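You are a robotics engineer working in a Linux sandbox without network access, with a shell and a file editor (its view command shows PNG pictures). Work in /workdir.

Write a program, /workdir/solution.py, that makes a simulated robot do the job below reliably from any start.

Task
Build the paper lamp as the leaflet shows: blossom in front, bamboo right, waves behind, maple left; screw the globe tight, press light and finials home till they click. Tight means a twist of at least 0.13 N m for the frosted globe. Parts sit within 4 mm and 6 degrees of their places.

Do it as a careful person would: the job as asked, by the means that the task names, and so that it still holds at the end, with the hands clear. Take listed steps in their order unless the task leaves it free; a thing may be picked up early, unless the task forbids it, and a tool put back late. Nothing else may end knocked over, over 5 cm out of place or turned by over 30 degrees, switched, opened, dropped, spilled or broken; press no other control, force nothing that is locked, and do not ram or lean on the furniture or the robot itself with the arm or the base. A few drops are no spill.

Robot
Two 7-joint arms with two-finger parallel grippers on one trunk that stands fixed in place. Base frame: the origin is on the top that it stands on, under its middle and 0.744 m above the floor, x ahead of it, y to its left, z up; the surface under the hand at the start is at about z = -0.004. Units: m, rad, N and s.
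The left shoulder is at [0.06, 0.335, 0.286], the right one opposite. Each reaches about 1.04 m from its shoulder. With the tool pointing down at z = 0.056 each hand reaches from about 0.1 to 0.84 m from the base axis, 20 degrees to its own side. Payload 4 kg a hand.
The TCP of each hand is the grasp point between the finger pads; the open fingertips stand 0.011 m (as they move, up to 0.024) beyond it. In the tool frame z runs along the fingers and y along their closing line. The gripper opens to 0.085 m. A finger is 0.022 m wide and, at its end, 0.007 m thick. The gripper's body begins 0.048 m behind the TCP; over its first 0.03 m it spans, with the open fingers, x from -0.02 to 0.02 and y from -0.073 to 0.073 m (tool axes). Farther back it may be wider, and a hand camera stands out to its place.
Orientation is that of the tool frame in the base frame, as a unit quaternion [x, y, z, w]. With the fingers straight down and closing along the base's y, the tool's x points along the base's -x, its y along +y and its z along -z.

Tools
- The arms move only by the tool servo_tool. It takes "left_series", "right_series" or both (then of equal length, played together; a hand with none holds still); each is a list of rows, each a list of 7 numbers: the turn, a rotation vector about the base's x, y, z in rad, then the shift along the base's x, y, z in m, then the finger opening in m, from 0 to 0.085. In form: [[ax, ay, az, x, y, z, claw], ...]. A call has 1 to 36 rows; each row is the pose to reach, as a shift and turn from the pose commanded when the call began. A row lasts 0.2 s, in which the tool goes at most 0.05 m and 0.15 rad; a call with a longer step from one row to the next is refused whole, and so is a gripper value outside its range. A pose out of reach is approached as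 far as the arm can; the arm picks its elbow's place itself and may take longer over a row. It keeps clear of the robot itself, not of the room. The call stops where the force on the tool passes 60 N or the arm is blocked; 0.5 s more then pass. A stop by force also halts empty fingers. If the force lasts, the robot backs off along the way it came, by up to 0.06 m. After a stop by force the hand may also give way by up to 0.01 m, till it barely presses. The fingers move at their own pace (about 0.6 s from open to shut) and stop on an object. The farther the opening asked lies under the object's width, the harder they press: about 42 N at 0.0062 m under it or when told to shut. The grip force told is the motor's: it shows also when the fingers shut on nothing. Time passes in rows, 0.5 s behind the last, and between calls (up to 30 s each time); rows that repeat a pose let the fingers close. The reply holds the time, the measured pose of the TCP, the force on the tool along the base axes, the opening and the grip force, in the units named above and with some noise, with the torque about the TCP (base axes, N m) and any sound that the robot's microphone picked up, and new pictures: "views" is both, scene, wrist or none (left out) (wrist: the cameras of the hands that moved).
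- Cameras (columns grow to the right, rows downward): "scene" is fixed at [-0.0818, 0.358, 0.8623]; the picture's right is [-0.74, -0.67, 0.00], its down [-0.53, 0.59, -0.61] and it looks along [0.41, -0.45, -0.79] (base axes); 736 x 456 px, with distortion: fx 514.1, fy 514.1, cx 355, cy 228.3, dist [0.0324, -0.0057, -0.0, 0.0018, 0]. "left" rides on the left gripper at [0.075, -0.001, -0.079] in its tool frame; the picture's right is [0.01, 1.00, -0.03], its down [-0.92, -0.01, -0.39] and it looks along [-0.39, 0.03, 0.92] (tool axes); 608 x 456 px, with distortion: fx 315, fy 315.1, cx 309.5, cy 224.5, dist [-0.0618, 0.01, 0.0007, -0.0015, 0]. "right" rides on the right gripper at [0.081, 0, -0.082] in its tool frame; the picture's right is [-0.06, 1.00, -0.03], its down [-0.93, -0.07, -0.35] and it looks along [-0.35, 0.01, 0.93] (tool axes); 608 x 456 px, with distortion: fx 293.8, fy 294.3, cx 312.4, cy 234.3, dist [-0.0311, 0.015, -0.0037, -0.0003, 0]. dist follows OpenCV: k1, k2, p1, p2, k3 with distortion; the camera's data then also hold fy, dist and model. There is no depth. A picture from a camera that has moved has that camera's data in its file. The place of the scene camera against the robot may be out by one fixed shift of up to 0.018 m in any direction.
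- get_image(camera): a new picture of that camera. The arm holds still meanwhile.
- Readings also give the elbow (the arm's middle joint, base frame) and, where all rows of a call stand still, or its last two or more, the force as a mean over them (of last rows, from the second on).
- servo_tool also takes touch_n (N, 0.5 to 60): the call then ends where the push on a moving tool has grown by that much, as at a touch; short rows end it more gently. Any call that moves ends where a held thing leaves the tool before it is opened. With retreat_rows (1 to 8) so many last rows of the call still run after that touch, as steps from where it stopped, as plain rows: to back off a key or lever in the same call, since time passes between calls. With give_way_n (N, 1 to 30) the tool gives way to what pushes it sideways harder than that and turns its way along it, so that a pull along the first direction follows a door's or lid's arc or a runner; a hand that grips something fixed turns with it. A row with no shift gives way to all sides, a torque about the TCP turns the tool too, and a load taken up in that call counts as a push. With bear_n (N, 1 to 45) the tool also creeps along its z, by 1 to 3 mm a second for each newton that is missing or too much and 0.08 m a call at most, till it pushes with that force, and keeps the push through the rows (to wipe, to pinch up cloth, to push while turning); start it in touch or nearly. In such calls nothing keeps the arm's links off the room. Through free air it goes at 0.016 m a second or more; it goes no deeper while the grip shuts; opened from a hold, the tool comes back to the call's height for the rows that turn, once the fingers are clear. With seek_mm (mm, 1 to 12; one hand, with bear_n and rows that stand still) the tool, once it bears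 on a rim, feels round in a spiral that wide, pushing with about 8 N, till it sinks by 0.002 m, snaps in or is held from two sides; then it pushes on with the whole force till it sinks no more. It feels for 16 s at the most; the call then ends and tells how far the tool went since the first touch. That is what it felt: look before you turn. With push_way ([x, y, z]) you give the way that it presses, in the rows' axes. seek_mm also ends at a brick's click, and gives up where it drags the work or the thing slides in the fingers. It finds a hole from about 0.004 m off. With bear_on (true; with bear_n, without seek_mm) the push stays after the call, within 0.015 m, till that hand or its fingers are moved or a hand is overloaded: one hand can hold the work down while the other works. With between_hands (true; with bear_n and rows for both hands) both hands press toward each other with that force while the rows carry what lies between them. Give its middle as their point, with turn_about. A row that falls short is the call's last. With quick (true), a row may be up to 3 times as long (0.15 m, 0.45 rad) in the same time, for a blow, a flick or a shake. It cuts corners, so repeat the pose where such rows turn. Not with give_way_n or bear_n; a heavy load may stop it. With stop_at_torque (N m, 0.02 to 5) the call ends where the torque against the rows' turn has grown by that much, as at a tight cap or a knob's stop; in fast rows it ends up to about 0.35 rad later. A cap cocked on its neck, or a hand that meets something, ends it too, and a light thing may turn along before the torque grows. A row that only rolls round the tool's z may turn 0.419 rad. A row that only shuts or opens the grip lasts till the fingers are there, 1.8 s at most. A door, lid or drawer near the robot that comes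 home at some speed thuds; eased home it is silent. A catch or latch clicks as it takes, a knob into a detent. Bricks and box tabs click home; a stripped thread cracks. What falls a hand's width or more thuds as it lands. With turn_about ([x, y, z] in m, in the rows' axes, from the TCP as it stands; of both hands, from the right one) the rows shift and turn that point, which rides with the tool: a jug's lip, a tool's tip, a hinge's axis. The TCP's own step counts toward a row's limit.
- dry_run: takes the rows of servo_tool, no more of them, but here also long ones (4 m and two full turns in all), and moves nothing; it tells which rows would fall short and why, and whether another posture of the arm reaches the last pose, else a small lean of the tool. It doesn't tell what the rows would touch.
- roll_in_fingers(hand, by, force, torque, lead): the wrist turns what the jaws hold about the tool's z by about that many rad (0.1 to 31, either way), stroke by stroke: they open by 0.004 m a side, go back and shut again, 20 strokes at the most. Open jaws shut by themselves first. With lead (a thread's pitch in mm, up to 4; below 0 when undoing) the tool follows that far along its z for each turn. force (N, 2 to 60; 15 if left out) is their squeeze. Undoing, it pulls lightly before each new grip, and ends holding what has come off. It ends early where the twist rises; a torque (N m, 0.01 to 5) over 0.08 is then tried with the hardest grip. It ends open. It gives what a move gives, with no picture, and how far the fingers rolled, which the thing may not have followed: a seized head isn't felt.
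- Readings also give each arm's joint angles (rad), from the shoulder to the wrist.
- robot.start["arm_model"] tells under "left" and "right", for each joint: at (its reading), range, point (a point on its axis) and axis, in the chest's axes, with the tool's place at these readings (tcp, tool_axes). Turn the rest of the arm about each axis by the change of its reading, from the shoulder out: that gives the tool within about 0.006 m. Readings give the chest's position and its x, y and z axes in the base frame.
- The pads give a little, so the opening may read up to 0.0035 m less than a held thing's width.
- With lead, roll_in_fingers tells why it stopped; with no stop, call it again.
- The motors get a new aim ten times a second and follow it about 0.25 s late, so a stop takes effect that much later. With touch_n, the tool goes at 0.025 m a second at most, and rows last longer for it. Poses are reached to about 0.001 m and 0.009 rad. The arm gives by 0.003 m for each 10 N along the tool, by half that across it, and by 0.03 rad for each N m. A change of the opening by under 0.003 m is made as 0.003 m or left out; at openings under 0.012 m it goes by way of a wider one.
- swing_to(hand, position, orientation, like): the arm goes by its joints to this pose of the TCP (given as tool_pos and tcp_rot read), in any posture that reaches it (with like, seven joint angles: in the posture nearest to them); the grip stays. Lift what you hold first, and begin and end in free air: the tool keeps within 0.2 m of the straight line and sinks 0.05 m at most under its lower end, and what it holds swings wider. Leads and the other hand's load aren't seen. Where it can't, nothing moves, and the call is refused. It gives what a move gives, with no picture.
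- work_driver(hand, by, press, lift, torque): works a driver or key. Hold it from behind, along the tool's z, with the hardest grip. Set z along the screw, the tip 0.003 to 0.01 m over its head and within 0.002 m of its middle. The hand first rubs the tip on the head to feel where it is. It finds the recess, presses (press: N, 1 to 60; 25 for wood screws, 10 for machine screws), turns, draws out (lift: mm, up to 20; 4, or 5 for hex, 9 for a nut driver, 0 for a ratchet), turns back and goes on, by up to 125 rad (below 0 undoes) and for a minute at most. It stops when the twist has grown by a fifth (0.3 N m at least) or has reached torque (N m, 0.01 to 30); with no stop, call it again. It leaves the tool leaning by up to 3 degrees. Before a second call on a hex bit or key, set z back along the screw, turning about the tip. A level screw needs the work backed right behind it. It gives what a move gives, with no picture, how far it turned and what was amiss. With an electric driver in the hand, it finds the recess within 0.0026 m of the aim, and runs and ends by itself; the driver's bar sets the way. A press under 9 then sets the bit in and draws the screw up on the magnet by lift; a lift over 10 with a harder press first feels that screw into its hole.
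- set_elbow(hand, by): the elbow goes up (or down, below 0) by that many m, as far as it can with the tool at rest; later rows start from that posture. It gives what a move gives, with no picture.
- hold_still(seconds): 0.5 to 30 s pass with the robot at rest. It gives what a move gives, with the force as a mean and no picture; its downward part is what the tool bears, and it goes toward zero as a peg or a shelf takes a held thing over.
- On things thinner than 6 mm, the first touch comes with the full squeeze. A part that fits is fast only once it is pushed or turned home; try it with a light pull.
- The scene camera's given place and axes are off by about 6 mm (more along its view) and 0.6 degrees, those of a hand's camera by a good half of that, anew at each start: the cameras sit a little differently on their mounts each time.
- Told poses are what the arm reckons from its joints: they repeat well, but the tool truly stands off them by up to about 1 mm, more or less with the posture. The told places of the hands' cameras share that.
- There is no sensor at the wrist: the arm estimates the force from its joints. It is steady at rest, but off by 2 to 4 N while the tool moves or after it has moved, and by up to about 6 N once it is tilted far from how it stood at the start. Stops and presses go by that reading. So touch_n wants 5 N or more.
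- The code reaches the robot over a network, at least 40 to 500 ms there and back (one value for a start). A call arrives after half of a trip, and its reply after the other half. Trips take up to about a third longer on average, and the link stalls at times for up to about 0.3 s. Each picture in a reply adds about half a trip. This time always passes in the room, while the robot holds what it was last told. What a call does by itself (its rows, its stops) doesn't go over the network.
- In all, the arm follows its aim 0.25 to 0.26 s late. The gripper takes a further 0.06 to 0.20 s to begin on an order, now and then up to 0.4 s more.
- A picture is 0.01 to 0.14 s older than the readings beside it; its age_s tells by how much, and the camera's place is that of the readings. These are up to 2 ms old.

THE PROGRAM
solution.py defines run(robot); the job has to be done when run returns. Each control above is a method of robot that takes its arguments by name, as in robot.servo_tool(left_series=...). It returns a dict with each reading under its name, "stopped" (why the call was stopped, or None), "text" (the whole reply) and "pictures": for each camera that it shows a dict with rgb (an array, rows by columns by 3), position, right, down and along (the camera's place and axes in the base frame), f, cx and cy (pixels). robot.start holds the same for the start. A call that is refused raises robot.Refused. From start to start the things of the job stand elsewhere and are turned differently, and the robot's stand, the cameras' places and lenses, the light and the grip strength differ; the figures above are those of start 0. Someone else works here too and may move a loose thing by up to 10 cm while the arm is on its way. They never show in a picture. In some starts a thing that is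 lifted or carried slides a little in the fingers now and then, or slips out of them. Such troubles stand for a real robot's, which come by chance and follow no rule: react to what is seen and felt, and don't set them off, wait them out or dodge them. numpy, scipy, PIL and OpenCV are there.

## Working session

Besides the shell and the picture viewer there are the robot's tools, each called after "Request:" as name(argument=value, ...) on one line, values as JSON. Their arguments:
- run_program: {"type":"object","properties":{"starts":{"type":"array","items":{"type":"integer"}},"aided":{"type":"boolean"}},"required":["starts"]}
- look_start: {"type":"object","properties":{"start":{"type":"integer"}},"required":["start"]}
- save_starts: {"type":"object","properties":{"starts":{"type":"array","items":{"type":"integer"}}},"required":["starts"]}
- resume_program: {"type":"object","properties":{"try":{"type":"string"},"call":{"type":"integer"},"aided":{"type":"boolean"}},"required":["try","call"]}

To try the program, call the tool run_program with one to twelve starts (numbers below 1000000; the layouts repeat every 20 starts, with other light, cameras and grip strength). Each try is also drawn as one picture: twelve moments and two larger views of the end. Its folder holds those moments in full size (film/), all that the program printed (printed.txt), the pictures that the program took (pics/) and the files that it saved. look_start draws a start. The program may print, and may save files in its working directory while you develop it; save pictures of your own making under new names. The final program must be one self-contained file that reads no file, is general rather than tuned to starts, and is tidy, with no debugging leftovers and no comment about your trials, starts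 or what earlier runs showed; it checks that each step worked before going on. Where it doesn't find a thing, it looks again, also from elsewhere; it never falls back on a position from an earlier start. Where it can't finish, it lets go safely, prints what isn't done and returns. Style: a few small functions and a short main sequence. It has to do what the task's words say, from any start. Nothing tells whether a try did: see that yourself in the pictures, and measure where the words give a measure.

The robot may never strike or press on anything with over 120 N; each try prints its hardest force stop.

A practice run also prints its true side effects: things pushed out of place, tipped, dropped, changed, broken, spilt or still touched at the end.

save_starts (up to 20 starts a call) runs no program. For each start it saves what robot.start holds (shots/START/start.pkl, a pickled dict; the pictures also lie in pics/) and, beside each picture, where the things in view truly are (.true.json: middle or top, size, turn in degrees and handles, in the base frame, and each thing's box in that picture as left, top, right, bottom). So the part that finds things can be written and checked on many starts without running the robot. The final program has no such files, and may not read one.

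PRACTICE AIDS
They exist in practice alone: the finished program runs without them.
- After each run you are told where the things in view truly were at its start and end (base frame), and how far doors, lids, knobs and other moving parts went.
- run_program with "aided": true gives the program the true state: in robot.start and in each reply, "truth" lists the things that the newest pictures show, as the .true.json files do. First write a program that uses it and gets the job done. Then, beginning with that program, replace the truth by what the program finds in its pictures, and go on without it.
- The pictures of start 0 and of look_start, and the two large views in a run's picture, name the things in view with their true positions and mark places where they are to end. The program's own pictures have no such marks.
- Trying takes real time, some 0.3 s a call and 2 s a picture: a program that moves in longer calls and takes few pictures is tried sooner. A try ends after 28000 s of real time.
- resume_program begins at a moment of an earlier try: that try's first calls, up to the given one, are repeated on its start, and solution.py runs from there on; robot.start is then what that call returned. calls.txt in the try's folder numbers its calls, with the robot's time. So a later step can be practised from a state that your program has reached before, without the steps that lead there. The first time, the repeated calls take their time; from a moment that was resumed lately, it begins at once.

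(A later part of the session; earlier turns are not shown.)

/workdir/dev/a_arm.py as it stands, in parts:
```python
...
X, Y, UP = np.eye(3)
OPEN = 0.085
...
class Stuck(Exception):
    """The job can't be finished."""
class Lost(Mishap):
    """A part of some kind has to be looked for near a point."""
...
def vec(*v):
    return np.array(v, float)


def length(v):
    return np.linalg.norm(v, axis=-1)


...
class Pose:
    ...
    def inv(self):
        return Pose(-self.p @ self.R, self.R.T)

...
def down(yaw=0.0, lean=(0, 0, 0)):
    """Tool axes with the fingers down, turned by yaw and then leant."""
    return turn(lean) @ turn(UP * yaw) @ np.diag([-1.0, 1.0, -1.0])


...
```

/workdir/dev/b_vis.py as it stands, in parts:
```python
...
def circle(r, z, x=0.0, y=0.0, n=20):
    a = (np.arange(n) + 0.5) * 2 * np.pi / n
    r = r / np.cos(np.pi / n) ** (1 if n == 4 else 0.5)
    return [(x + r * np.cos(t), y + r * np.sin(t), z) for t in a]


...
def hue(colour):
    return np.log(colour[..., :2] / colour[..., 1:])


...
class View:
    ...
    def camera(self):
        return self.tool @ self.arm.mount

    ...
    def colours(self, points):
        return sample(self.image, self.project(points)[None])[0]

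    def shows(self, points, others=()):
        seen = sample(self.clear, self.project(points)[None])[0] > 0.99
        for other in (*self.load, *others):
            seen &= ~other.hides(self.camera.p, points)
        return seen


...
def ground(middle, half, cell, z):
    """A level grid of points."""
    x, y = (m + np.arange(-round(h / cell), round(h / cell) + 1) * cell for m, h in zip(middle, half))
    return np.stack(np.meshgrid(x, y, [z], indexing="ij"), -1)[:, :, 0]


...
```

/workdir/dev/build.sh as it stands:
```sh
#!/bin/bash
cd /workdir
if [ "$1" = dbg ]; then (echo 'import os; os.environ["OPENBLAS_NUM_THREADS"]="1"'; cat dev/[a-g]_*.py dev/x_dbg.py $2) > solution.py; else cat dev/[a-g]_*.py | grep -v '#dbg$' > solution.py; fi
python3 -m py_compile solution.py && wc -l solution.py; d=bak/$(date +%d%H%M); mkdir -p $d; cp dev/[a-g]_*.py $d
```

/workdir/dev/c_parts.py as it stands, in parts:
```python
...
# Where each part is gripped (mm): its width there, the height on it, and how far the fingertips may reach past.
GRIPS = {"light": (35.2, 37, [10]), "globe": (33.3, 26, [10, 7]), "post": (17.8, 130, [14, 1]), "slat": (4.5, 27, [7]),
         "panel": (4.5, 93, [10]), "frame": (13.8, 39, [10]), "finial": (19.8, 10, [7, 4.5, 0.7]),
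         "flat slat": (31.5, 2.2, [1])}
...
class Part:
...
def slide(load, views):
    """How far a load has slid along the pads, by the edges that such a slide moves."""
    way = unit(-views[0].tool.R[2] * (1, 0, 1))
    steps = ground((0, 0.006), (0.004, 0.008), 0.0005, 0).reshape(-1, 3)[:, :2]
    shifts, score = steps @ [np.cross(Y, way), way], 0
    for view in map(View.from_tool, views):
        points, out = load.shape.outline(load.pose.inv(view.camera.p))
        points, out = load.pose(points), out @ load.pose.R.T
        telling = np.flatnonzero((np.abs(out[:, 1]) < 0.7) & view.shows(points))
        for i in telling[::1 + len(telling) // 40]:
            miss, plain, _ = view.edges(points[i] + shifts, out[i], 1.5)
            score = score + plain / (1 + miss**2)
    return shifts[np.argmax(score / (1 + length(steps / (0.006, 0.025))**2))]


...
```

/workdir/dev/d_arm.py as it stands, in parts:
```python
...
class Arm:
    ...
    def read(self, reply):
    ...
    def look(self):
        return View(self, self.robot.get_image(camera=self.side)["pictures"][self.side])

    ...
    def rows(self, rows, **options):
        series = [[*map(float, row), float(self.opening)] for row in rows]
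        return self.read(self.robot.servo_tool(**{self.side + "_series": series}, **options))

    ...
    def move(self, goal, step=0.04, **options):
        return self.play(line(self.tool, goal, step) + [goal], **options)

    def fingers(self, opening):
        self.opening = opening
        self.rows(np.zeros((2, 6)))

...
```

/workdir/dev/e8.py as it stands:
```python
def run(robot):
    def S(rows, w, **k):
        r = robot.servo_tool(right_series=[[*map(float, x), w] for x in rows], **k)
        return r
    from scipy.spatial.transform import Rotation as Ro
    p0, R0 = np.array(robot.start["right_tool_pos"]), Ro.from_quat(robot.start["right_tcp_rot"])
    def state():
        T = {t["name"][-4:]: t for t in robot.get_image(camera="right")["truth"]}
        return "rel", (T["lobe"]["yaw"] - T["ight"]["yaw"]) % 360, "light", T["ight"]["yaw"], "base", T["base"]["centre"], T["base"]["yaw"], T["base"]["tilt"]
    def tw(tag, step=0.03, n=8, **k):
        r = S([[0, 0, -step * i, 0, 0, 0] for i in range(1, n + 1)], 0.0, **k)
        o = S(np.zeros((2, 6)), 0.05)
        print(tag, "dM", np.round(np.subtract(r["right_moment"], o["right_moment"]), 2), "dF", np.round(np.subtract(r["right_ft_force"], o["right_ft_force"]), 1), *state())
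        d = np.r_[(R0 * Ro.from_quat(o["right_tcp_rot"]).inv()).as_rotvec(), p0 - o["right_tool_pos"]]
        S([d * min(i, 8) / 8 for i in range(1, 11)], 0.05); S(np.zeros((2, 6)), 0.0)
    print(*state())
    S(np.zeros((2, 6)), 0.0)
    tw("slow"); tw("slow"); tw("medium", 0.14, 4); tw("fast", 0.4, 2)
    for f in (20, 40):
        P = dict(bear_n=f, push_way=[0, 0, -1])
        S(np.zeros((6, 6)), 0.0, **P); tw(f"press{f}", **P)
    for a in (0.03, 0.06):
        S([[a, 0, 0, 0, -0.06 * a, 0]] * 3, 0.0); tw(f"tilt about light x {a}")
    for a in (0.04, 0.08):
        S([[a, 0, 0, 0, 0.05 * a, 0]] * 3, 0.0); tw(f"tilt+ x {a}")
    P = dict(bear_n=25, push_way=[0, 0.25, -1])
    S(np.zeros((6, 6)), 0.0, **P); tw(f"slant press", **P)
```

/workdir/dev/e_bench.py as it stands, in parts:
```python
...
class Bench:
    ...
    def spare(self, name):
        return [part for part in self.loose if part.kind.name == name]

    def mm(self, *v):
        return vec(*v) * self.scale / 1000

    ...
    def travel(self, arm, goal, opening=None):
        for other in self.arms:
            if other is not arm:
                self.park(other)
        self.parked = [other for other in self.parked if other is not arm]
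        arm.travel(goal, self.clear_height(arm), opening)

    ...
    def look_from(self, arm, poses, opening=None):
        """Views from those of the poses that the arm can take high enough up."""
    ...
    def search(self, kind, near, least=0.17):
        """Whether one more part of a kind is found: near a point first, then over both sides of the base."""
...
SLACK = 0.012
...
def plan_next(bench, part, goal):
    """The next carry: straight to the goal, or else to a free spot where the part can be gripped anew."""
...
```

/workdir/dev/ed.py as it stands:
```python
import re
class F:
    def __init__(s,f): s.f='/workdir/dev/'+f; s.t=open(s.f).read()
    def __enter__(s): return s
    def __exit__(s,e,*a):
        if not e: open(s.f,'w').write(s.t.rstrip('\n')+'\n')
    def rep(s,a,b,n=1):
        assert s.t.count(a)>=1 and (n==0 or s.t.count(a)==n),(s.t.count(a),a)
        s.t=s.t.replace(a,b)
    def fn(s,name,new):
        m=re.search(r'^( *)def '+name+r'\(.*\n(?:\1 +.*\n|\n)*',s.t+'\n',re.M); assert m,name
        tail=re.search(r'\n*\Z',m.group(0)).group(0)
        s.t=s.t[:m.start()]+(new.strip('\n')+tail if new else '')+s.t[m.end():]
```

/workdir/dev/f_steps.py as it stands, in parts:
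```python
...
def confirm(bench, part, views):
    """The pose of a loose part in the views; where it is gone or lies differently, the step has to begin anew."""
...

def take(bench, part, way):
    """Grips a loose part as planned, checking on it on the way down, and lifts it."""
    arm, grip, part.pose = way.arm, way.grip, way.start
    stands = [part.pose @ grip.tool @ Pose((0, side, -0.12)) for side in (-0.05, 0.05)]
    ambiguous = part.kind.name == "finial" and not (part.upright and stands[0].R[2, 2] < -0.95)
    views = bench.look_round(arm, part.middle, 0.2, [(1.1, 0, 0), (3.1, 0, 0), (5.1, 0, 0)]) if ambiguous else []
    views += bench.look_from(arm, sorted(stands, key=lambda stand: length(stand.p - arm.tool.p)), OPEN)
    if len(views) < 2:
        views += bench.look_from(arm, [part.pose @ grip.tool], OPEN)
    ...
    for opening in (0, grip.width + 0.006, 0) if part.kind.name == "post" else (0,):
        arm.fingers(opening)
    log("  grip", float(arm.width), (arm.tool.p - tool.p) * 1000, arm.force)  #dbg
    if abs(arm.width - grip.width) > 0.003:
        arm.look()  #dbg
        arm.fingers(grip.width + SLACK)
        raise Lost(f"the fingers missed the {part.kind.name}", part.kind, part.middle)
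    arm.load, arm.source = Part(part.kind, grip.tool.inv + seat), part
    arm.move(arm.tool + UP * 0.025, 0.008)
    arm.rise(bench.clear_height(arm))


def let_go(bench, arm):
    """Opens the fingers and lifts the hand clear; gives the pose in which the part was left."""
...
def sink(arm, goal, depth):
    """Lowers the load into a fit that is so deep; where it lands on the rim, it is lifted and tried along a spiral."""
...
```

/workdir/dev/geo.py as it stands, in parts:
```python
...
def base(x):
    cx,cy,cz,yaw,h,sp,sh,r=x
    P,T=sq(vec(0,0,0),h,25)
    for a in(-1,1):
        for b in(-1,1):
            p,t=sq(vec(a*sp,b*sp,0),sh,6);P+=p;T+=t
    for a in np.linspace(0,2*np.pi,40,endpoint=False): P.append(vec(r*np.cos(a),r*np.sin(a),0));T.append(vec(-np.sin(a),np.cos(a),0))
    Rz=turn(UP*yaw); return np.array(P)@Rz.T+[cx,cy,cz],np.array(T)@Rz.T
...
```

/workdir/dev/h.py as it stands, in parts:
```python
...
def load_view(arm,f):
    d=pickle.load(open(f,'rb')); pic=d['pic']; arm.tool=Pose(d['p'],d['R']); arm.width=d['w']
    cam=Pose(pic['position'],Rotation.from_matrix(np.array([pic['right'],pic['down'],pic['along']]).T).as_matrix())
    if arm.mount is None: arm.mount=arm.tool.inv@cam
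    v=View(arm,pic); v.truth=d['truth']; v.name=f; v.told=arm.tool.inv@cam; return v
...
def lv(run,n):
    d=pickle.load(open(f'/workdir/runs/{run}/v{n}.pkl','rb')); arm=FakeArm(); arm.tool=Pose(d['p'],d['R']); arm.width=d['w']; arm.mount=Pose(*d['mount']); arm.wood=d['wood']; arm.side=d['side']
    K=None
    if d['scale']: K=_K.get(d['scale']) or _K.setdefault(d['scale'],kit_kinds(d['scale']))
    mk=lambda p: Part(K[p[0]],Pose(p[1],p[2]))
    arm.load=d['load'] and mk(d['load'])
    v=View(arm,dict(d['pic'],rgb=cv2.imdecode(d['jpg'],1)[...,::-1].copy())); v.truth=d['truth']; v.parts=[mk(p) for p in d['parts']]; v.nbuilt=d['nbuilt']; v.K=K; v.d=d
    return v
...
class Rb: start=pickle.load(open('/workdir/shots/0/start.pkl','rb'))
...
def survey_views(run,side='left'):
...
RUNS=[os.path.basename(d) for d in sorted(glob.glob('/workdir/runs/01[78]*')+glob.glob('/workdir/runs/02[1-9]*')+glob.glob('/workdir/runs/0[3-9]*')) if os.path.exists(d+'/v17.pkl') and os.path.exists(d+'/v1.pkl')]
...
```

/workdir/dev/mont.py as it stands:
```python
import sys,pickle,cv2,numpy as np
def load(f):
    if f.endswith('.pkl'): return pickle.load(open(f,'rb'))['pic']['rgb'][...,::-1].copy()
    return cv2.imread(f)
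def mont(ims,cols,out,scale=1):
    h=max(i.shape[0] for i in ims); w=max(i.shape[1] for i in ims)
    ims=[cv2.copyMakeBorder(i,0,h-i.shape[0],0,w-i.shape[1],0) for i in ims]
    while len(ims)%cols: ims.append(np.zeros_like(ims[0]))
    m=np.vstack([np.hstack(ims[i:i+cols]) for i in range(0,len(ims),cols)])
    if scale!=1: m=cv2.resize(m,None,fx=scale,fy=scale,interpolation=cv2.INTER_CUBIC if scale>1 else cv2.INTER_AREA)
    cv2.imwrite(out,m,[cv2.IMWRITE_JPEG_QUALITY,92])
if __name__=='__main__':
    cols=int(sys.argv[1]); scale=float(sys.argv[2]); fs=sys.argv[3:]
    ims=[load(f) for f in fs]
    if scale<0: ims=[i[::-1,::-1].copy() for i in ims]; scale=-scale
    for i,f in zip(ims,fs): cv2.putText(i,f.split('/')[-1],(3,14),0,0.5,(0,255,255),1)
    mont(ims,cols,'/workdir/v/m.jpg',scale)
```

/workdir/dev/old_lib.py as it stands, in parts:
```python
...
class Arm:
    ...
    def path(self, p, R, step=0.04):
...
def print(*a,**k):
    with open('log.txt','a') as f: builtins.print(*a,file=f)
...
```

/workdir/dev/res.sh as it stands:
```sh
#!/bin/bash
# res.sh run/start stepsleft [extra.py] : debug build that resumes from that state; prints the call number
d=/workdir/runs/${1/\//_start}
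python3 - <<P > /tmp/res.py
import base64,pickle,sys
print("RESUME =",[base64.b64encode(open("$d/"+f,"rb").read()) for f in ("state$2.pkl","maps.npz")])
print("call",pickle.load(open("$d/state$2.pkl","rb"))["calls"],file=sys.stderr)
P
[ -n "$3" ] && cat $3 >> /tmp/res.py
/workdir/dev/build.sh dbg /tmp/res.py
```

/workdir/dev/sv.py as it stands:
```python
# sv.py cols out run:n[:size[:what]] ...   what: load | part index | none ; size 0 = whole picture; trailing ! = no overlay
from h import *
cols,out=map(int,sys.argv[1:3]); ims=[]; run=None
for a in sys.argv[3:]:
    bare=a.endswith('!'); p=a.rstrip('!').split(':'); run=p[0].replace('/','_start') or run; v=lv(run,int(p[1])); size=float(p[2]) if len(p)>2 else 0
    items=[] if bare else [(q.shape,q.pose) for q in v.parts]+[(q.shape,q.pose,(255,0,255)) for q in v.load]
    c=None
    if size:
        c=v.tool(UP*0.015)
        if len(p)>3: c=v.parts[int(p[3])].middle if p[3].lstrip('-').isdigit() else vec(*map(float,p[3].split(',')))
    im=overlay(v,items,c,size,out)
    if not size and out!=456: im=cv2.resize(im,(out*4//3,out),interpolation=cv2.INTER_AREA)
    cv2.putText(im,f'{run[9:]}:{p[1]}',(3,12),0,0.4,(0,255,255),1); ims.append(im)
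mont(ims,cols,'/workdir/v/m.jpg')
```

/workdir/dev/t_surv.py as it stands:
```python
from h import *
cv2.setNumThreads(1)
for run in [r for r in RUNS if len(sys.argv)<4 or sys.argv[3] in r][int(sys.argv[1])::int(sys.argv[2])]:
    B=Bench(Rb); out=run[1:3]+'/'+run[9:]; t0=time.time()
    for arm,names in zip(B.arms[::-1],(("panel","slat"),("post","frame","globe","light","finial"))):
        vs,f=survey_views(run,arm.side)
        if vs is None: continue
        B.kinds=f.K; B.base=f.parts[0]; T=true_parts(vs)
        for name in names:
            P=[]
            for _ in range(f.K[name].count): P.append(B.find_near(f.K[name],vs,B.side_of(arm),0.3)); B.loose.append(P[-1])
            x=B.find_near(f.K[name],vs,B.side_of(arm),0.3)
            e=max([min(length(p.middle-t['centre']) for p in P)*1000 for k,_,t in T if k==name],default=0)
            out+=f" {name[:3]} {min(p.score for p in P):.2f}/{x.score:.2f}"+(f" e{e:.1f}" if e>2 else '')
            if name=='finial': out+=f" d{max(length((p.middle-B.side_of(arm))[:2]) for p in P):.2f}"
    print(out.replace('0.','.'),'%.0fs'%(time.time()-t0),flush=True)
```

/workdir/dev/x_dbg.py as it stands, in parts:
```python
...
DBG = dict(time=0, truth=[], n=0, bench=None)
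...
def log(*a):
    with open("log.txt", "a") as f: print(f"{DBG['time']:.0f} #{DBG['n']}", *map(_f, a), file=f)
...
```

```bash
cd /workdir/dev; r=$(ls -d ../runs/*_start720 | tail -1); echo $r; grep TEST $r/log.txt | cut -c1-220
```

```text
../runs/035_start720
548 #59 TEST (1, -1) 0 [419.3 130.2 88.2] 1.000 0.982 [('grooved post', [0.419, 0.129, 0.102], 0), ('top frame', [0.344, 0.27, 0.025], 0)]
569 #63 TEST (1, -1) 1 [419.0 129.6 88.4] 2.000 0.981 [('grooved post', [0.419, 0.129, 0.102], 0), ('top frame', [0.344, 0.27, 0.025], 0)]
589 #67 TEST (1, -1) 0 [419.5 129.9 88.5] 0.000 0.980 [('grooved post', [0.419, 0.129, 0.102], 0), ('top frame', [0.344, 0.27, 0.025], 0)]
610 #71 TEST (1, -1) 1 [419.2 129.8 88.6] 2.000 0.976 [('grooved post', [0.42, 0.128, 0.102], 0), ('top frame', [0.344, 0.27, 0.025], 0)]
630 #75 TEST (2, -2) 0 [419.2 130.2 88.8] 0.000 0.980 [('grooved post', [0.42, 0.128, 0.102], 0), ('top frame', [0.344, 0.27, 0.025], 0)]
652 #79 TEST (2, -2) 1 [419.6 129.8 88.9] 2.000 0.951 [('grooved post', [0.421, 0.127, 0.103], 0), ('top frame', [0.344, 0.27, 0.025], 0)]
672 #83 TEST (2, 0) 0 [420.2 130.9 88.9] 1.000 0.983 [('grooved post', [0.42, 0.13, 0.102], 0), ('top frame', [0.344, 0.27, 0.025], 0)]
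693 #87 TEST (2, 0) 1 [420.1 130.7 88.9] 0.000 0.974 [('grooved post', [0.42, 0.13, 0.102], 0), ('top frame', [0.344, 0.27, 0.025], 0)]
712 #91 TEST (0, -2) 0 [420.8 130.4 88.9] 1.000 0.976 [('grooved post', [0.421, 0.129, 0.102], 0), ('top frame', [0.344, 0.27, 0.025], 0)]
733 #95 TEST (0, -2) 1 [420.4 130.0 89.1] 4.000 0.953 [('grooved post', [0.421, 0.129, 0.103], 1), ('top frame', [0.344, 0.271, 0.025], 0)]
753 #99 TEST (-2, 2) 0 [421.4 131.4 89.3] 1.000 0.969 [('grooved post', [0.421, 0.134, 0.102], 0), ('top frame', [0.344, 0.271, 0.025], 0)]
774 #103 TEST (-2, 2) 1 [421.1 132.8 89.3] 4.000 0.812 [('grooved post', [0.42, 0.135, 0.103], 0), ('top frame', [0.342, 0.274, 0.025], 0)]
794 #107 TEST (2, 2) 0 [421.6 135.2 89.2] 1.000 0.987 [('grooved post', [0.421, 0.136, 0.102], 0), ('top frame', [0.342, 0.274, 0.025], 0)]
815 #111 TEST (2, 2) 1 [420.9 136.5 89.3] 4.000 0.946 [('grooved post', [0.421, 0.138, 0.102], 1), ('top frame', [0.342, 0.275, 0.025], 0)]
834 #115 TEST (-2, -2) 0 [421.7 137.5 89.4] 6.000 0.975 [('grooved post', [0.422, 0.137, 0.1], 1), ('top frame', [0.342, 0.275, 0.029], 1)]
856 #119 TEST (-2, -2) 1 [422.4 137.8 89.4] 2.000 0.966 [('grooved post', [0.423, 0.137, 0.102], 0), ('top frame', [0.342, 0.276, 0.025], 0)]
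876 #123 TEST (3, -3) 0 [423.2 138.2 89.3] 13.000 0.912 [('grooved post', [0.424, 0.136, 0.102], 1), ('top frame', [0.343, 0.275, 0.03], 3)]
897 #127 TEST (3, -3) 1 [424.5 136.6 89.3] -1.000 0.939 [('grooved post', [0.426, 0.133, 0.102], 0), ('top frame', [0.344, 0.272, 0.025], 0)]
```

```bash
cd /workdir/dev; ls ../runs/0{21,22,23,25,28,29,31}_*/log.txt | wc -l; for f in ../runs/0{17,18,21,22,23,25,28,29,31}_*/log.txt; do grep -B3 -A1 "slipped" $f | grep -E "left the tool|slipped|END" | sed -e "s#^#${f:8:12} #" -e 's/ F \[.*//' | cut -c1-170; done; cat /tmp/surv.txt | cut -c1-150 | awk '{print $1,$8,$9,$10,$(NF-3),$(NF-2),$(NF-1)}' | tail -50 | column -c 200
```

```text
80
017_start0/l 579 #75    > r [0.353 -0.283 0.215]
017_start0/l 579 #75 MISHAP the slat slipped out of the fingers
017_start0/l 579 #76 END [(' slat', [0.35, -0.261, 0.023], 7)]
022_start305 942 #111    > r [0.537 -0.350 0.134]
022_start305 942 #111 MISHAP the panel slipped out of the fingers
022_start305 942 #112 END []
022_start305 1045 #126    > r [0.422 -0.253 0.260]
022_start305 1045 #126 MISHAP the panel slipped out of the fingers
022_start305 1045 #127 END [('panel', [0.357, -0.27, 0.013], 90)]
022_start319 729 #80    > r [0.341 -0.318 0.066]
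022_start319 729 #80 MISHAP the slat slipped out of the fingers
022_start319 729 #81 END []
023_start319 904 #91    > l [0.432 0.027 0.062]
023_start319 904 #91 MISHAP the slat slipped out of the fingers
023_start319 904 #92 END []
023_start319 1077 #110    > l [0.432 0.028 0.168]
023_start319 1077 #110 MISHAP the slat slipped out of the fingers
023_start319 1077 #111 END []
023_start319 1452 #159    > l [0.163 0.070 0.212]
023_start319 1452 #159 MISHAP the finial slipped out of the fingers
023_start319 1452 #160 END []
025_start306 943 #107    > r [0.386 -0.277 0.134]
025_start306 943 #107 MISHAP the panel slipped out of the fingers
025_start306 943 #108 END []
025_start306 1608 #199    > r [0.341 0.169 0.258]
025_start306 1608 #199 MISHAP the finial slipped out of the fingers
025_start306 1608 #200 END []
025_start317 881 #98    > r [0.395 -0.248 0.204]
025_start317 881 #98 MISHAP the slat slipped out of the fingers
025_start317 881 #99 END []
025_start407 749 #85    > r [0.388 -0.078 0.062]
025_start407 749 #85 MISHAP the slat slipped out of the fingers
025_start407 749 #86 END [(' slat', [0.396, -0.062, -0.003], 90)]
028_start407 763 #86    > r [0.300 -0.279 0.069]
028_start407 763 #86 MISHAP the slat slipped out of the fingers
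028_start407 763 #87 END []
028_start407 917 #112    > r [0.440 -0.359 0.128]
028_start407 917 #112 MISHAP the panel slipped out of the fingers
028_start407 917 #113 END []
028_start508 891 #93    > r [0.271 -0.524 0.068]
028_start508 891 #93 MISHAP the slat slipped out of the fingers
028_start508 891 #94 END []
028_start517 951 #98    > r [0.469 -0.427 0.069]
028_start517 951 #98 MISHAP the slat slipped out of the fingers
028_start517 951 #99 END []
029_start603 900 #94    > l [0.243 -0.374 0.076]
029_start603 900 #94 MISHAP the slat slipped out of the fingers
029_start603 900 #95 END []
031_start711 1385 #157    > l [0.229 0.075 0.210]
031_start711 1385 #157 MISHAP the finial slipped out of the fingers
031_start711 1385 #158 END []
031_start711 1445 #165    > r [0.413 -0.015 0.053]
031_start711 1445 #165 MISHAP the finial slipped out of the fingers
031_start711 1445 #166 END []
031_start728 709 #78    > r [0.272 -0.524 0.066]
031_start728 709 #78 MISHAP the slat slipped out of the fingers
031_start728 709 #79 END []bash: column: command not found
```

```bash
cd /workdir/dev; cat > t_tmp.py <<'E'
import glob,re,collections,numpy as np
D=collections.defaultdict(list); N=collections.Counter()
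for f in sorted(glob.glob('/workdir/runs/0[123][1235789]_*/log.txt')):
    run=f.split('/')[3].replace('_start','/')
    if run<'018': continue
    for l in open(f):
        m=re.search(r'(#\d+) +load (\w+) \[(.*?)\]',l)
        if m:
            s=np.array(m[3].split(),float); N[m[2]]+=1
            if np.linalg.norm(s)>2.6: D[m[2]].append(f"{run[1:]}{m[1]}:{s[0]:.0f},{s[2]:.1f}")
for k in N: print(k,N[k],len(D[k]),' '.join(D[k]))
E
python3 t_tmp.py; awk '{for(i=1;i<=NF;i++) if($i=="fra"||$i=="fin") printf "%s%s ", $(i+1), ($(i+2)~/^e/?$(i+2):""); printf "(%s) | ",$1}' /tmp/surv.txt
```

```text
light 164 9 22/319#20:-5,5.8 23/319#20:-1,2.3 25/407#23:-1,2.5 25/422#24:-4,2.2 25/422#29:-2,3.0 28/407#23:-1,2.7 28/506#24:-1,2.6 28/508#19:0,3.5 29/613#19:-2,2.6
globe 204 10 23/308#31:-3,0.7 23/311#34:-2,2.5 25/306#42:-0,5.0 25/404#25:-0,-2.7 25/404#30:-1,3.0 25/405#43:0,5.0 28/508#57:-5,3.0 29/603#40:-0,5.0 29/605#27:-2,2.3 31/728#34:0,3.5
post 402 53 18/104#63:3,11.0 18/104#71:3,12.5 18/104#79:3,3.5 18/11#62:-4,1.5 18/5#43:-2,2.0 18/8#59:-2,2.5 18/9#104:-2,-2.0 21/206#46:-0,4.0 21/206#60:-2,4.5 21/208#61:0,12.0 21/208#80:2,6.5 21/208#97:-2,2.0 21/209#50:0,14.0 21/209#74:2,10.0 21/209#76:-2,7.5 21/209#81:-0,6.0 21/209#86:-1,2.5 21/209#102:-1,3.0 21/212#35:-2,3.5 21/212#42:-1,3.0 21/218#43:-2,2.5 22/301#43:-1,4.0 22/302#77:-2,2.5 22/304#51:-2,2.0 22/308#63:4,13.0 22/319#68:-1,5.5 23/308#50:-1,2.5 23/312#43:-1,12.5 23/312#64:-2,2.5 25/306#70:0,6.5 25/316#50:0,3.0 25/316#57:-1,4.5 25/316#64:-0,4.0 25/407#63:-2,4.5 25/409#37:-2,2.5 28/319#83:-2,4.5 28/407#60:-1,3.0 28/407#67:-1,3.5 28/501#50:-2,2.5 28/501#71:2,9.0 28/508#69:-1,2.5 28/508#82:-0,5.0 28/518#60:-2,2.5 29/602#68:-2,2.5 29/609#52:-2,2.5 29/609#59:-1,3.0 29/612#42:-2,1.5 31/700#53:-1,2.5 31/708#54:-2,2.5 31/720#53:-2,2.0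 31/728#45:-2,2.5 31/728#52:-2,3.0 31/728#58:-0,7.0
slat 439 51 18/10#89:-1,4.0 21/206#81:-2,2.5 21/206#98:-1,2.8 21/214#98:-3,0.8 22/301#71:-1,2.5 22/301#84:-5,4.5 22/302#90:-2,2.7 22/307#70:-2,2.5 22/307#83:-1,3.1 22/307#99:-2,2.5 22/308#104:-2,3.5 22/308#110:-2,-1.4 22/308#115:-2,2.0 23/302#81:-2,1.7 23/307#77:-1,2.6 23/307#95:-2,2.0 23/308#104:-2,2.0 23/311#94:-1,3.4 23/311#99:2,-2.0 23/315#94:-2,1.7 25/302#81:-2,2.7 25/302#94:-2,2.2 25/306#95:-1,3.0 25/317#107:0,4.1 25/317#112:-1,3.5 25/404#77:-2,2.5 25/409#64:-3,1.4 25/409#80:-2,2.0 27/312#28:3,-1.5 28/422#99:-2,3.5 28/422#105:-3,4.1 28/422#110:-2,5.0 28/501#45:-6,9.3 28/501#78:-2,6.5 28/501#92:-1,2.5 28/501#98:-2,2.1 28/508#110:-2,2.5 28/511#39:-2,2.6 28/511#79:-2,2.2 28/514#87:-1,4.7 28/517#46:-2,2.9 28/517#107:-2,3.5 28/518#41:-3,4.0 29/514#85:-2,2.7 29/604#89:-2,2.0 29/609#101:-0,3.3 29/609#106:0,7.0 29/612#90:-2,5.0 29/619#98:0,3.0 31/708#85:-1,2.5 31/725#92:-1,2.3
panel 312 17 18/10#124:-1,4.0 21/206#126:0,3.5 21/212#102:0,6.5 22/301#107:-0,4.5 22/301#128:-0,3.5 22/319#126:0,6.0 23/312#113:-1,3.0 23/319#127:-0,6.5 25/316#127:0,6.5 25/319#115:-0,3.5 25/404#102:0,5.0 25/422#124:-0,4.0 28/319#140:0,4.5 28/422#124:-0,4.0 28/508#163:1,8.0 28/517#126:0,5.0 28/518#123:-0,13.5
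frame 113 8 22/303#151:2,3.0 22/303#153:2,-1.0 22/303#158:2,4.0 22/303#181:-1,3.2 23/308#137:-1,5.5 23/314#135:-0,3.0 25/316#134:-0,3.0 29/603#143:-2,-2.0
finial 395 17 22/300#160:-2,-2.0 22/300#216:0,7.5 22/300#218:0,7.5 22/302#183:-2,2.9 22/302#192:-2,-2.0 22/302#197:0,3.5 22/302#202:0,4.5 23/302#173:1,5.5 25/302#176:3,4.9 25/306#208:-3,6.0 25/401#170:-1,2.5 25/422#177:-1,2.5 28/422#178:-2,3.2 28/422#192:4,2.8 28/514#164:3,5.6 29/602#179:3,3.2 31/711#175:-1,2.8
.37/.08 .33/.15 (17/0) | .43/.08 .43/.06 (17/1) | .38/.10 .53/.01 (17/10) | .39/.12 .53/.14 (17/104) | .42/.09 .53/.00 (17/3) | .45/.12 .56/.09 (17/5) | .48/.08 .28/.04 (17/6) | .44/.10 .48/.01 (17/7) | .38/.11 .51/.01 (18/10) | .40/.11 .53/.14 (18/104) | .36/.07 .43/.06 (18/11) | .40/.14 .53/.06 (18/2) | .43/.12 .54/.00 (18/3) | .44/.10 .57/.19 (18/4) | .44/.13 .53/.09 (18/5) | .45/.10 .47/.01 (18/7) | .48/.10 .55/.00 (18/8) | .44/.04 .56/.00 (18/9) | .43/.08 .31/.01 (21/206) | .48/.02e3.2 .54/.03 (21/208) | .49/.04 .55/.05 (21/209) | .49/.09 .49/.04 (21/211) | .42/.13 .60/.01 (21/212) | .40/.06 .54/.01 (21/213) | .44/.05 .44/.12 (21/214) | .42/.08 .51/.01 (21/215) | .50/.06 .51/.00 (21/216) | .48/.11 .56/.02 (21/217) | .51/.09 .53/.15 (21/218) | .36/.15 .54/.14 (21/219) | .48/.11e2.3 .48/.04 (22/211) | .41/.08 .53/.06 (22/300) | .47/.05 .47/.17 (22/301) | .42/.07 .49/.06 (22/302) | .42/.09 .53/.01 (22/303) | .41/.10 .57/.10 (22/304) | .41/.07 .38/.14 (22/305) | .46/.06 .36/.09 (22/307) | .51/.06 .58/.09 (22/308) | .44/.05 .56/.00 (22/309) | .48/.10 .49/.00 (22/310) | .34/.10 .49/.10 (22/319) | .41/.09 .53/.04 (23/300) | .42/.06 .49/.06 (23/302) | .42/.10 .52/.01 (23/303) | .45/.05 .35/.09 (23/307) | .49/.06e2.1 .58/.11 (23/308) | .48/.11 .53/.00 (23/310) | .36/.08 .35/.08 (23/311) | .36/.09 .50/.01 (23/312) |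 .44/.08 .57/.02 (23/313) | .40/.13 .49/.07 (23/314) | .48/.08 .47/.00 (23/315) | .35/.12 .50/.11 (23/319) | .43/.07 .50/.07 (25/302) | .45/.06 .25/.06 (25/306) | .39/.04 .32/.00 (25/316) | .46/.10 .46/.01 (25/317) | .47/.06 .44/.15 (25/318) | .35/.11 .49/.10 (25/319) | 
```

```bash
cd /workdir/dev; cat > path.py <<'E'
# path.py run/start : where the pictures of an unaided run were taken (TCP, mm)
from h import *
import json
run=sys.argv[1].replace('/','_start'); C=lambda f: (lambda d: Pose(d['position'],Rotation.from_matrix(np.array([d['right'],d['down'],d['along']]).T).as_matrix()))(json.load(open(f)))
M={s:Pose(Rb.start[s+'_tool_pos'],down()).inv@C(f'/workdir/runs/{run}/pics/000_{s}.json') for s in('left','right')}; last=0
for f in sorted(glob.glob(f'/workdir/runs/{run}/pics/*t.json'))[2:]:
    n,s=os.path.basename(f)[:-5].split('_'); t=C(f)@M[s].inv
    print(f"{n}{s[0]}({t.p[0]*100:.0f},{t.p[1]*100:.0f},{t.p[2]*100:.0f})" if t.p[2]<0.225 or int(n)-last>14 else '.',end=''); last=int(n)
print()
E
python3 path.py 030/705; python3 sv.py 3 400 031/700:100:0.12:.347,-.247,.01! :101:0.12:.347,-.247,.01! :7:0.12:.347,-.247,.01!
```

```text
..................067l(34,19,16).078l(38,-14,16)....106l(25,9,13)114l(18,7,11)..130l(22,16,12)141l(29,-7,10)..160r(14,-11,10).170r(38,-16,15)186r(30,-16,26)...............................320r(27,-44,11)......345r(30,-42,11)......365r(26,-30,11)......390r(30,-42,11)......419l(25,-30,15)......449r(39,-40,17)......474r(47,-38,17)......502r(35,-28,17)......530r(43,-26,17)......560l(36,27,16)......590r(13,-9,8)......618r(27,17,9)......644r(24,11,9)......671r(22,11,9)....
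```

View /workdir/v/m.jpg

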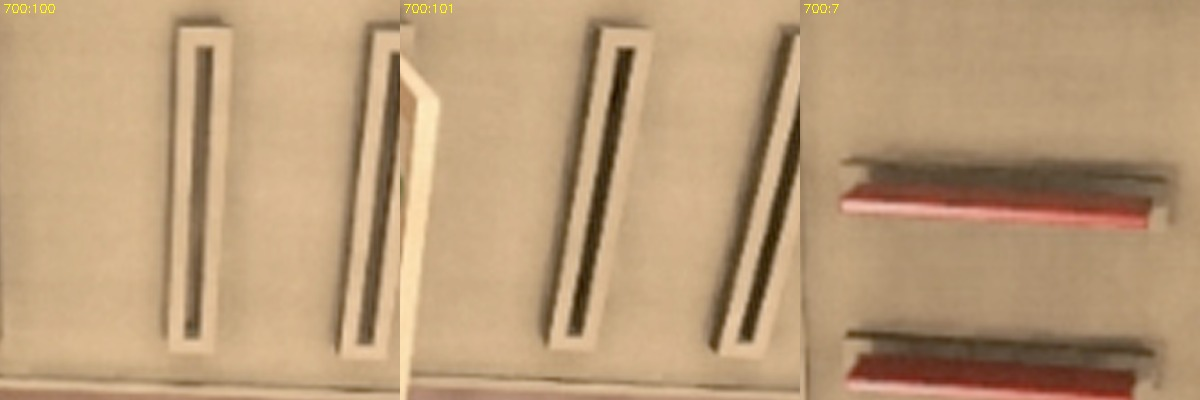

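```bash
cd /workdir/dev; cat > t_tmp.py <<'E'
from h import *
for run in ('031_start700','031_start705','031_start708','029_start603','029_start609'):
    vs,f=survey_views(run,'right'); sc=f.d['scale']; out=[]
    for p in f.parts:
        if p.kind.name!='slat': continue
        for v in vs:
            e=p.pose.inv(v.camera.p); s=np.sign(e[1]); slope=e[2]/abs(e[1])
            if slope>3: continue
            zs=np.arange(0,30,.5); P=p.pose(np.array([(0,2.2*s,z) for z in zs])*sc/1000)
            if not v.shows(P,[q for q in f.parts if q is not p]).all(): continue
            a=hue(v.colours(P))[:,0]; red=a>(a[-8:].mean()+a.min())/2
            if a[-8:].mean()-a.min()>.6: out.append((slope,zs[np.flatnonzero(~red)[-1]]))
    print(run,np.array(sorted(out)).T.round(1))
E
python3 t_tmp.py; python3 - <<'E'
import re
L=[l.split() for l in open('/workdir/runs/030_start705/calls.txt')]
print(' '.join(f"{a[0]}:{float(a[1])-float(b[1]):.0f}{a[3][:2] if a[3][:2]!='se' else ''}" for b,a in zip(L[135:175],L[136:176])))
E
```

```text
031_start700 [[ 2.1  2.9  2.9]
 [10.5 11.5  9. ]]
031_start705 [[ 1.6  1.6  2.   2.1  2.1  2.1  2.4  2.5  2.8]
 [ 9.   9.5 10.  10.5 10.  11.   6.5  3.5  7.5]]
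031_start708 [[ 1.3  1.6  1.6  1.6  1.8  1.8  1.9  2.   2.4  3. ]
 [12.5 14.5 15.5 15.5  9.5  2.   4.   8.   7.5 16. ]]
029_start603 [[ 1.6  1.8  2.   2.3  2.3]
 [ 5.5 13.5 13.   8.5 10. ]]
029_start609 [[ 1.7  1.7  2.1  2.2  2.3]
 [10.   4.5  9.  10.   4. ]]
137:2 138:0ge 139:1 140:2 141:71ro 142:29ro 143:2 144:3 145:2 146:2 147:3 148:2 149:1 150:2 151:2 152:0ge 153:2 154:0ge 155:6 156:5 157:4 158:0ge 159:2 160:0ge 161:3 162:0ge 163:3 164:3 165:2 166:1 167:1 168:2 169:2 170:1 171:5sw 172:1 173:0ge 174:2 175:0ge 176:1
```

```bash
cd /workdir/dev; python3 - <<'E'
from ed import F
with F('c_parts.py') as f:
    f.rep('"slat": (4.5, 27, [7])','"slat": (4.5, 27, [10])')
    f.rep('"panel": (4.5, 93, [10])','"panel": (4.5, 93, [23, 10])')
    f.rep('ground((0, 0.006), (0.004, 0.008), 0.0005, 0)','ground((0, 0.01), (0.004, 0.012), 0.0005, 0)')
with F('f_steps.py') as f:
    f.rep('''def take(bench, part, way):''','''def risen(before, after):
    """How far the holder round a held post's foot has risen from one view to the other."""
    foot, heights = before.load[0].pose.p, np.arange(0, 0.027, 0.001)
    points = ground(foot, (0.03, 0.03), 0.001, foot[2] + 0.018).reshape(-1, 3)
    points = points[np.all([view.shows(points + aside) for view in (before, after) for aside in circle(0.003, 0, n=4)], 0)]
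    if len(points) < 100:
        return 0
    tones = np.log([before.colours(points).sum(1)] + [after.colours(points + UP * h).sum(1) for h in heights])
    log("  risen", np.corrcoef(tones)[0, 1::3], len(points))  #dbg
    return heights[np.argmax(np.corrcoef(tones)[0, 1:] - 8 * heights)]


def draw_out(bench, arm):
    """Lifts a post out of its holder; where the tray clings to it, it goes back down and comes up with a wiggle."""
    before, sway = arm.look(), vec(0, 0, 0.025, 0.0012, 0.0012)
    for wiggle in (0, 1, 1.5):
        arm.rows([(*(sway * wiggle * side), 0.0015 * i) for i, side in enumerate([1, 1, -1, -1] * 4 + [0, 0])])
        if risen(before, arm.look()) < 0.006:
            return
        log("RETRY tray clings")  #dbg
        arm.move(before.tool, 0.003, touch_n=8)
    raise Lost("the post stuck in its holder", arm.load.kind, let_go(bench, arm).p)


def take(bench, part, way):''')
    f.rep('''    arm.move(arm.tool + UP * 0.025, 0.008)
    arm.rise''','''    if part.kind.name == "post":
        draw_out(bench, arm)
    arm.move(arm.tool + UP * 0.025, 0.008)
    arm.rise''')
E
cat > t_tmp.py <<'E'
from h import *
import re
cv2.setNumThreads(1); N=collections.Counter()
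for run in [r for r in RUNS if r>'028'][int(sys.argv[1])::2]:
    L=open(f'/workdir/runs/{run}/log.txt').read()
    for n,k,s in re.findall(r'#(\d+) +load (\w+) \[(.*?)\]',L):
        n=int(n); s=np.array(s.split(),float); vs=[v for v in (lv(run,n-1),lv(run,n)) if v.arm.load]
        t=slide(vs[-1].arm.load,vs)*1000; N[k]+=1
        if length(t-s)>4: print(run,n,k,s,t)
print(N)
E
(timeout 550 python3 t_tmp.py 0 > /tmp/a.txt 2>&1 & timeout 550 python3 t_tmp.py 1 > /tmp/b.txt 2>&1; wait); cat /tmp/a.txt /tmp/b.txt; tail -n +61 /tmp/surv.txt | awk '{for(i=1;i<=NF;i++) if($i=="fra"||$i=="fin") printf "%s%s ", $(i+1), ($(i+2)~/^e/?$(i+2):""); printf "(%s) | ",$1}'
```

```text
028_start514 38 slat [-0.1  0.  -1.8] [-0.96  0.    4.64]
029_start612 90 slat [-1.5  0.   5. ] [0. 0. 0.]
Counter({'slat': 99, 'panel': 70, 'finial': 68, 'post': 64, 'globe': 47, 'light': 24, 'frame': 15})
Counter({'slat': 87, 'finial': 69, 'panel': 66, 'post': 64, 'globe': 35, 'light': 31, 'frame': 16})
.42/.09 .55/.18 (25/401) | .40/.07e2.5 .55/.12 (25/404) | .42/.13 .55/.10 (25/405) | .47/.08 .46/.01 (25/407) | .46/.08 .62/.04 (25/409) | .41/.15 .48/.11 (25/422) | .34/.12 .44/.10 (26/319) | (26/422) | .41/.08 .50/.05 (27/300) | .36/.09 .47/.01 (27/312) | 
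```

```bash
cd /workdir/dev; pkill -f t_surv.py; cat > /tmp/x3.py <<'E'
_do = do_step
def do_step(bench, step):
    if step[0] == "frame": raise Stuck("test over")
    if step[0] != "post": return _do(bench, step)
    part = bench.spare("post")[0]; place = Pose(bench.mm(-50, 50, 10))
    way = plan_next(bench, part, bench.base.pose @ place + UP * 0.004); arm, grip, part.pose = way.arm, way.grip, way.start
    for off in [(3, -3), (-3, -3), (4, -2), (-3, 3), (3, -4)]:
        stands = [part.pose @ grip.tool @ Pose((0, side, -0.12)) for side in (-0.05, 0.05)]
        views = bench.look_from(arm, stands, OPEN); part.pose = confirm(bench, part, views)
        tool = part.pose @ grip.tool + vec(*off, 0) / 1000
        bench.travel(arm, tool, grip.width + SLACK)
        for o in (0, grip.width + 0.006, 0): arm.fingers(o)
        arm.load = Part(part.kind, grip.tool.inv); t0 = arm.tool
        draw_out(bench, arm)
        log("TEST", off, [(t["name"], t["centre"], t["tilt"]) for t in DBG["truth"] if "frame" in t["name"]])
        sink(arm, t0 @ arm.load.pose, 0.018); arm.move(arm.tool + UP * -0.02, 0.003, touch_n=8); part.pose = let_go(bench, arm)
    _do(bench, step)
E
./res.sh 031/720 14 /tmp/x3.py
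```

```text
1687 solution.pycall 220
```

Request:
resume_program(try="runs/031_start720", call=219, aided=true)

```text
start 720: the program ran to its end; ended at 1122 s after 324 calls; force stops 0; side effects: none; picture: runs/036_start720/film.png
truly, at the start (base frame, m): lamp base middle [0.282, -0.053, 0.011], turned -92.0 degrees; grooved post middle [0.407, 0.183, 0.087], turned 103.0 degrees; grooved post middle [0.419, 0.13, 0.087], turned 103.0 degrees; grooved post middle [0.334, 0.167, 0.087], turned 104.0 degrees; grooved post middle [0.322, 0.102, 0.087], turned 122.0 degrees; lacquered slat middle [0.317, -0.378, 0.018], turned 101.0 degrees; blossom panel middle [0.438, -0.355, 0.052], turned -79.0 degrees; lacquered slat middle [0.294, -0.257, 0.018], turned 101.0 degrees; bamboo panel middle [0.414, -0.234, 0.052], turned 101.0 degrees; lacquered slat middle [0.358, -0.386, 0.018], turned 97.0 degrees; wave panel middle [0.521, -0.339, 0.052], turned -79.0 degrees; lacquered slat middle [0.347, -0.247, 0.018], turned -79.0 degrees; maple panel middle [0.497, -0.218, 0.052], turned 101.0 degrees; top frame middle [0.344, 0.27, 0.025], turned 103.0 degrees; battery light middle [0.261, 0.219, 0.03], turned 91.0 degrees; frosted globe middle [0.248, 0.27, 0.028], turned 166.0 degrees
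truly, at the end (base frame, m): lamp base middle [0.282, -0.053, 0.011], turned -92.0 degrees; grooved post middle [0.231, -0.101, 0.091], turned 178.0 degrees; grooved post middle [0.235, -0.002, 0.091], turned -2.0 degrees; grooved post middle [0.33, -0.104, 0.091], turned 178.0 degrees; grooved post middle [0.334, -0.006, 0.091], turned -2.0 degrees; lacquered slat middle [0.233, -0.051, 0.042], turned -92.0 degrees; blossom panel middle [0.233, -0.051, 0.108], turned -92.0 degrees; lacquered slat middle [0.284, -0.004, 0.042], turned -2.0 degrees; bamboo panel middle [0.28, -0.103, 0.108], turned -2.0 degrees; lacquered slat middle [0.28, -0.103, 0.042], turned -2.0 degrees; wave panel middle [0.332, -0.055, 0.108], turned -93.0 degrees; lacquered slat middle [0.332, -0.055, 0.042], turned -92.0 degrees; maple panel middle [0.285, -0.003, 0.108], turned -2.0 degrees; top frame middle [0.344, 0.269, 0.025], turned 103.0 degrees; battery light middle [0.282, -0.053, 0.034], turned -7.0 degrees; frosted globe middle [0.282, -0.053, 0.078], turned 105.0 degrees
Stopped: test over. Not done: frame (0), finial (0), finial (1), finial (2), finial (3)
```

```bash
cd /workdir/dev; r=$(ls -d ../runs/*_start720 | tail -1); echo $r; grep -E "TEST|risen|RETRY|MISHAP|PLAN|grip|load|BUILT|lower" $r/log.txt | cut -c1-130
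```

```text
../runs/036_start720
548 #59   risen [0.9 0.9 0.9 0.8 0.7 0.7 0.6 0.6 0.6] 2354
548 #59 TEST (3, -3) [('top frame', [0.344, 0.27, 0.025], 0)]
574 #63   risen [1.0 1.0 0.9 0.9 0.8 0.8 0.7 0.7 0.7] 2405
574 #63 TEST (-3, -3) [('top frame', [0.344, 0.27, 0.025], 0)]
600 #67   risen [0.9 1.0 0.9 0.8 0.7 0.7 0.7 0.7 0.6] 2422
600 #67 TEST (4, -2) [('top frame', [0.344, 0.27, 0.025], 0)]
626 #71   risen [1.0 1.0 0.9 0.8 0.7 0.7 0.6 0.6 0.6] 2407
626 #71 TEST (-3, 3) [('top frame', [0.344, 0.27, 0.025], 0)]
651 #75   risen [1.0 1.0 0.9 0.8 0.7 0.7 0.6 0.6 0.6] 2359
651 #75 TEST (3, -4) [('top frame', [0.344, 0.269, 0.025], 0)]
662 #75 PLAN post [0.422 0.127 0.089] 1.882 left [0.0 0.0 -1.0] 0.000 -> [0.235 -0.002 0.010]
679 #78   grip 0.018 [-0.427 0.105 0.037] [0.9 -0.5 0.7]
684 #80   risen [1.0 1.0 1.0 0.9 0.8 0.8 0.7 0.7 0.6] 2381
694 #82   load post [0.5 0.0 1.0] err[0.3 0.7 1.7]
700 #82   lower [0.7 -0.1 1.7]
706 #84 BUILT post [0.346 0.331 0.328 0.321] [0.258 0.063 0.183] err[0.563 0.032 0.531] cpu 5.665
706 #84 PLAN slat [0.316 -0.379 0.018] 1.500 right [0.0 0.0 -1.0] 0.000 -> [0.233 -0.051 0.096]
730 #87   grip 0.004 [0.029 -0.406 -0.341] [0.8 1.6 0.3]
742 #89   load slat [-1.0 0.0 1.5] err[0.8 0.0 -0.3] tilt1
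760 #91 BUILT slat [0.322 0.265 0.211 0.175] [-0.120 0.005 -0.016] err[0.486 0.191 0.083] cpu 6.921
760 #91 PLAN slat [0.357 -0.386 0.018] 1.621 right [0.0 0.0 -1.0] 0.000 -> [0.280 -0.103 0.096]
775 #94   grip 0.004 [0.044 0.040 0.545] [0.2 3.1 1.3]
788 #96   load slat [-1.0 0.0 1.0] err[-0.543 -0.148 0.549]
806 #98 BUILT slat [0.393 0.307 0.154 0.149] [-0.013 -0.370 -0.125] err[-0.400 -0.066 0.116] cpu 8.401
806 #98 PLAN slat [0.442 -0.068 0.012] 2.206 right [0.0 0.0 -1.0] 0.000 -> [0.332 -0.055 0.096]
834 #101   grip 0.004 [0.070 0.556 -0.007] [0.3 2.4 1.4]
842 #103   load slat [-1.5 0.0 1.5] err[0.316 -0.656 0.404]
860 #105 BUILT slat [0.341 0.231 0.175 0.151] [-0.210 0.008 -0.222] err[0.375 0.581 0.084] cpu 9.465
860 #105 PLAN slat [0.293 -0.258 0.018] 2.765 left [0.0 0.0 -1.0] 0.000 -> [0.284 -0.004 0.096]
896 #108   grip 0.004 [0.304 0.310 0.510] [0.9 1.4 3.3]
906 #110   load slat [-1.5 0.0 2.5] err[-0.7 -0.3 0.9]
924 #112 BUILT slat [0.350 0.246 0.190 0.170] [-0.007 -0.196 -0.275] err[-0.214 0.304 0.090] cpu 10.764
924 #112 PLAN panel [0.438 -0.355 0.053] 1.800 right [0.0 0.0 -1.0] 0.000 -> [0.233 -0.051 0.062]
946 #115   grip 0.004 [0.258 0.117 0.446] [0.4 2.4 2.1]
955 #117   load panel [-1.0 0.0 0.0] err[-0.1 -1.5 0.4]
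969 #117   lower [-0.447 -0.473 0.190]
975 #119 BUILT panel [0.455 0.396 0.378 0.302] [-0.240 0.104 0.273] err[0.3 -1.1 0.0] cpu 11.708
975 #119 PLAN panel [0.413 -0.235 0.053] 1.849 right [0.0 0.0 -1.0] 0.000 -> [0.280 -0.103 0.062]
988 #122   grip 0.004 [0.072 0.003 0.282] [0.7 0.8 2.8]
1001 #124   load panel [-1.0 0.0 0.5] err[0.033 -0.489 0.225]
1015 #124   lower [0.3 0.8 -0.0]
1022 #126 BUILT panel [0.356 0.271 0.248 0.233] [0.123 -0.048 0.498] err[-0.7 -0.1 0.1] cpu 12.681
1022 #126 PLAN panel [0.521 -0.339 0.052] 2.121 right [0.0 0.0 -1.0] 0.000 -> [0.331 -0.055 0.062]
1040 #129   grip 0.004 [0.066 -0.175 -0.227] [-0.7 1.8 3.2]
1049 #131   load panel [-0.501 0.000 0.499] err[-0.316 -0.632 -0.060]
1063 #131   lower [0.474 0.102 -0.313]
1069 #133 BUILT panel [0.403 0.304 0.290 0.274] [0.417 -0.033 -0.291] err[-0.598 -0.464 0.124] cpu 13.716
1069 #133 PLAN panel [0.496 -0.219 0.052] 2.174 right [0.0 0.0 -1.0] 0.000 -> [0.284 -0.004 0.062]
1082 #136   grip 0.004 [-0.3 0.4 0.8] [1.4 1.3 2.4]
1096 #138   load panel [-0.500 0.000 -0.003] err[0.340 0.202 0.379]
1110 #138   lower [0.066 0.254 -0.396]
1116 #140 BUILT panel [0.415 0.283 0.268 0.244] [0.370 0.151 -0.156] err[-1.1 -1.0 0.1] cpu 14.784
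```

```bash
cd /workdir/dev; cat > t_tmp.py <<'E'
from h import *
def prof(before,after,r):
    foot, heights = before.load[0].pose.p, np.arange(0, 0.027, 0.002)
    points = ground(foot, (0.03, 0.03), 0.001, foot[2] + 0.018).reshape(-1, 3)
    A=circle(r or .003,0,n=4)
    points = points[np.all([view.shows(points + 1.5*vec(*a)) for view in (before, after) for a in A], 0)]
    T=lambda v,P: np.log(v.colours(P).sum(1))-(np.mean([np.log(v.colours(P+a).sum(1)) for a in A],0) if r else 0)
    return np.corrcoef([T(before,points)]+[T(after,points+UP*h) for h in heights])[0,1:]
for run,n in (('035',123),('035',115),('035',103),('036',59),('036',67)):
    for r in (0,.004): print(run,n,prof(lv(run+'_start720',n-1),lv(run+'_start720',n),r))
E
python3 t_tmp.py
```

```text
035 123 [0.7  0.72 0.75 0.78 0.81 0.85 0.88 0.9  0.88 0.84 0.8  0.75 0.72 0.69]
035 123 [-0.32 -0.22 -0.1   0.03  0.19  0.36  0.51  0.59  0.55  0.42  0.27  0.12 -0.   -0.09]
035 115 [0.95 0.96 0.97 0.98 0.96 0.93 0.88 0.83 0.79 0.77 0.75 0.74 0.74 0.74]
035 115 [ 0.78  0.82  0.86  0.88  0.83  0.7   0.53  0.33  0.13 -0.01 -0.1  -0.14 -0.15 -0.15]
035 103 [0.77 0.79 0.79 0.77 0.73 0.68 0.66 0.64 0.63 0.63 0.63 0.64 0.66 0.67]
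035 103 [-0.    0.09  0.1   0.   -0.16 -0.32 -0.44 -0.48 -0.46 -0.42 -0.37 -0.3  -0.21 -0.11]
036 59 [0.95 0.96 0.93 0.87 0.81 0.75 0.7  0.66 0.63 0.6  0.58 0.57 0.57 0.57]
036 59 [ 0.92  0.94  0.86  0.71  0.53  0.35  0.2   0.06 -0.03 -0.09 -0.11 -0.1  -0.08 -0.05]
036 67 [0.95 0.97 0.95 0.89 0.82 0.76 0.72 0.68 0.66 0.64 0.62 0.61 0.61 0.61]
036 67 [ 0.9   0.96  0.9   0.75  0.54  0.32  0.13 -0.01 -0.1  -0.14 -0.15 -0.12 -0.08 -0.04]
```

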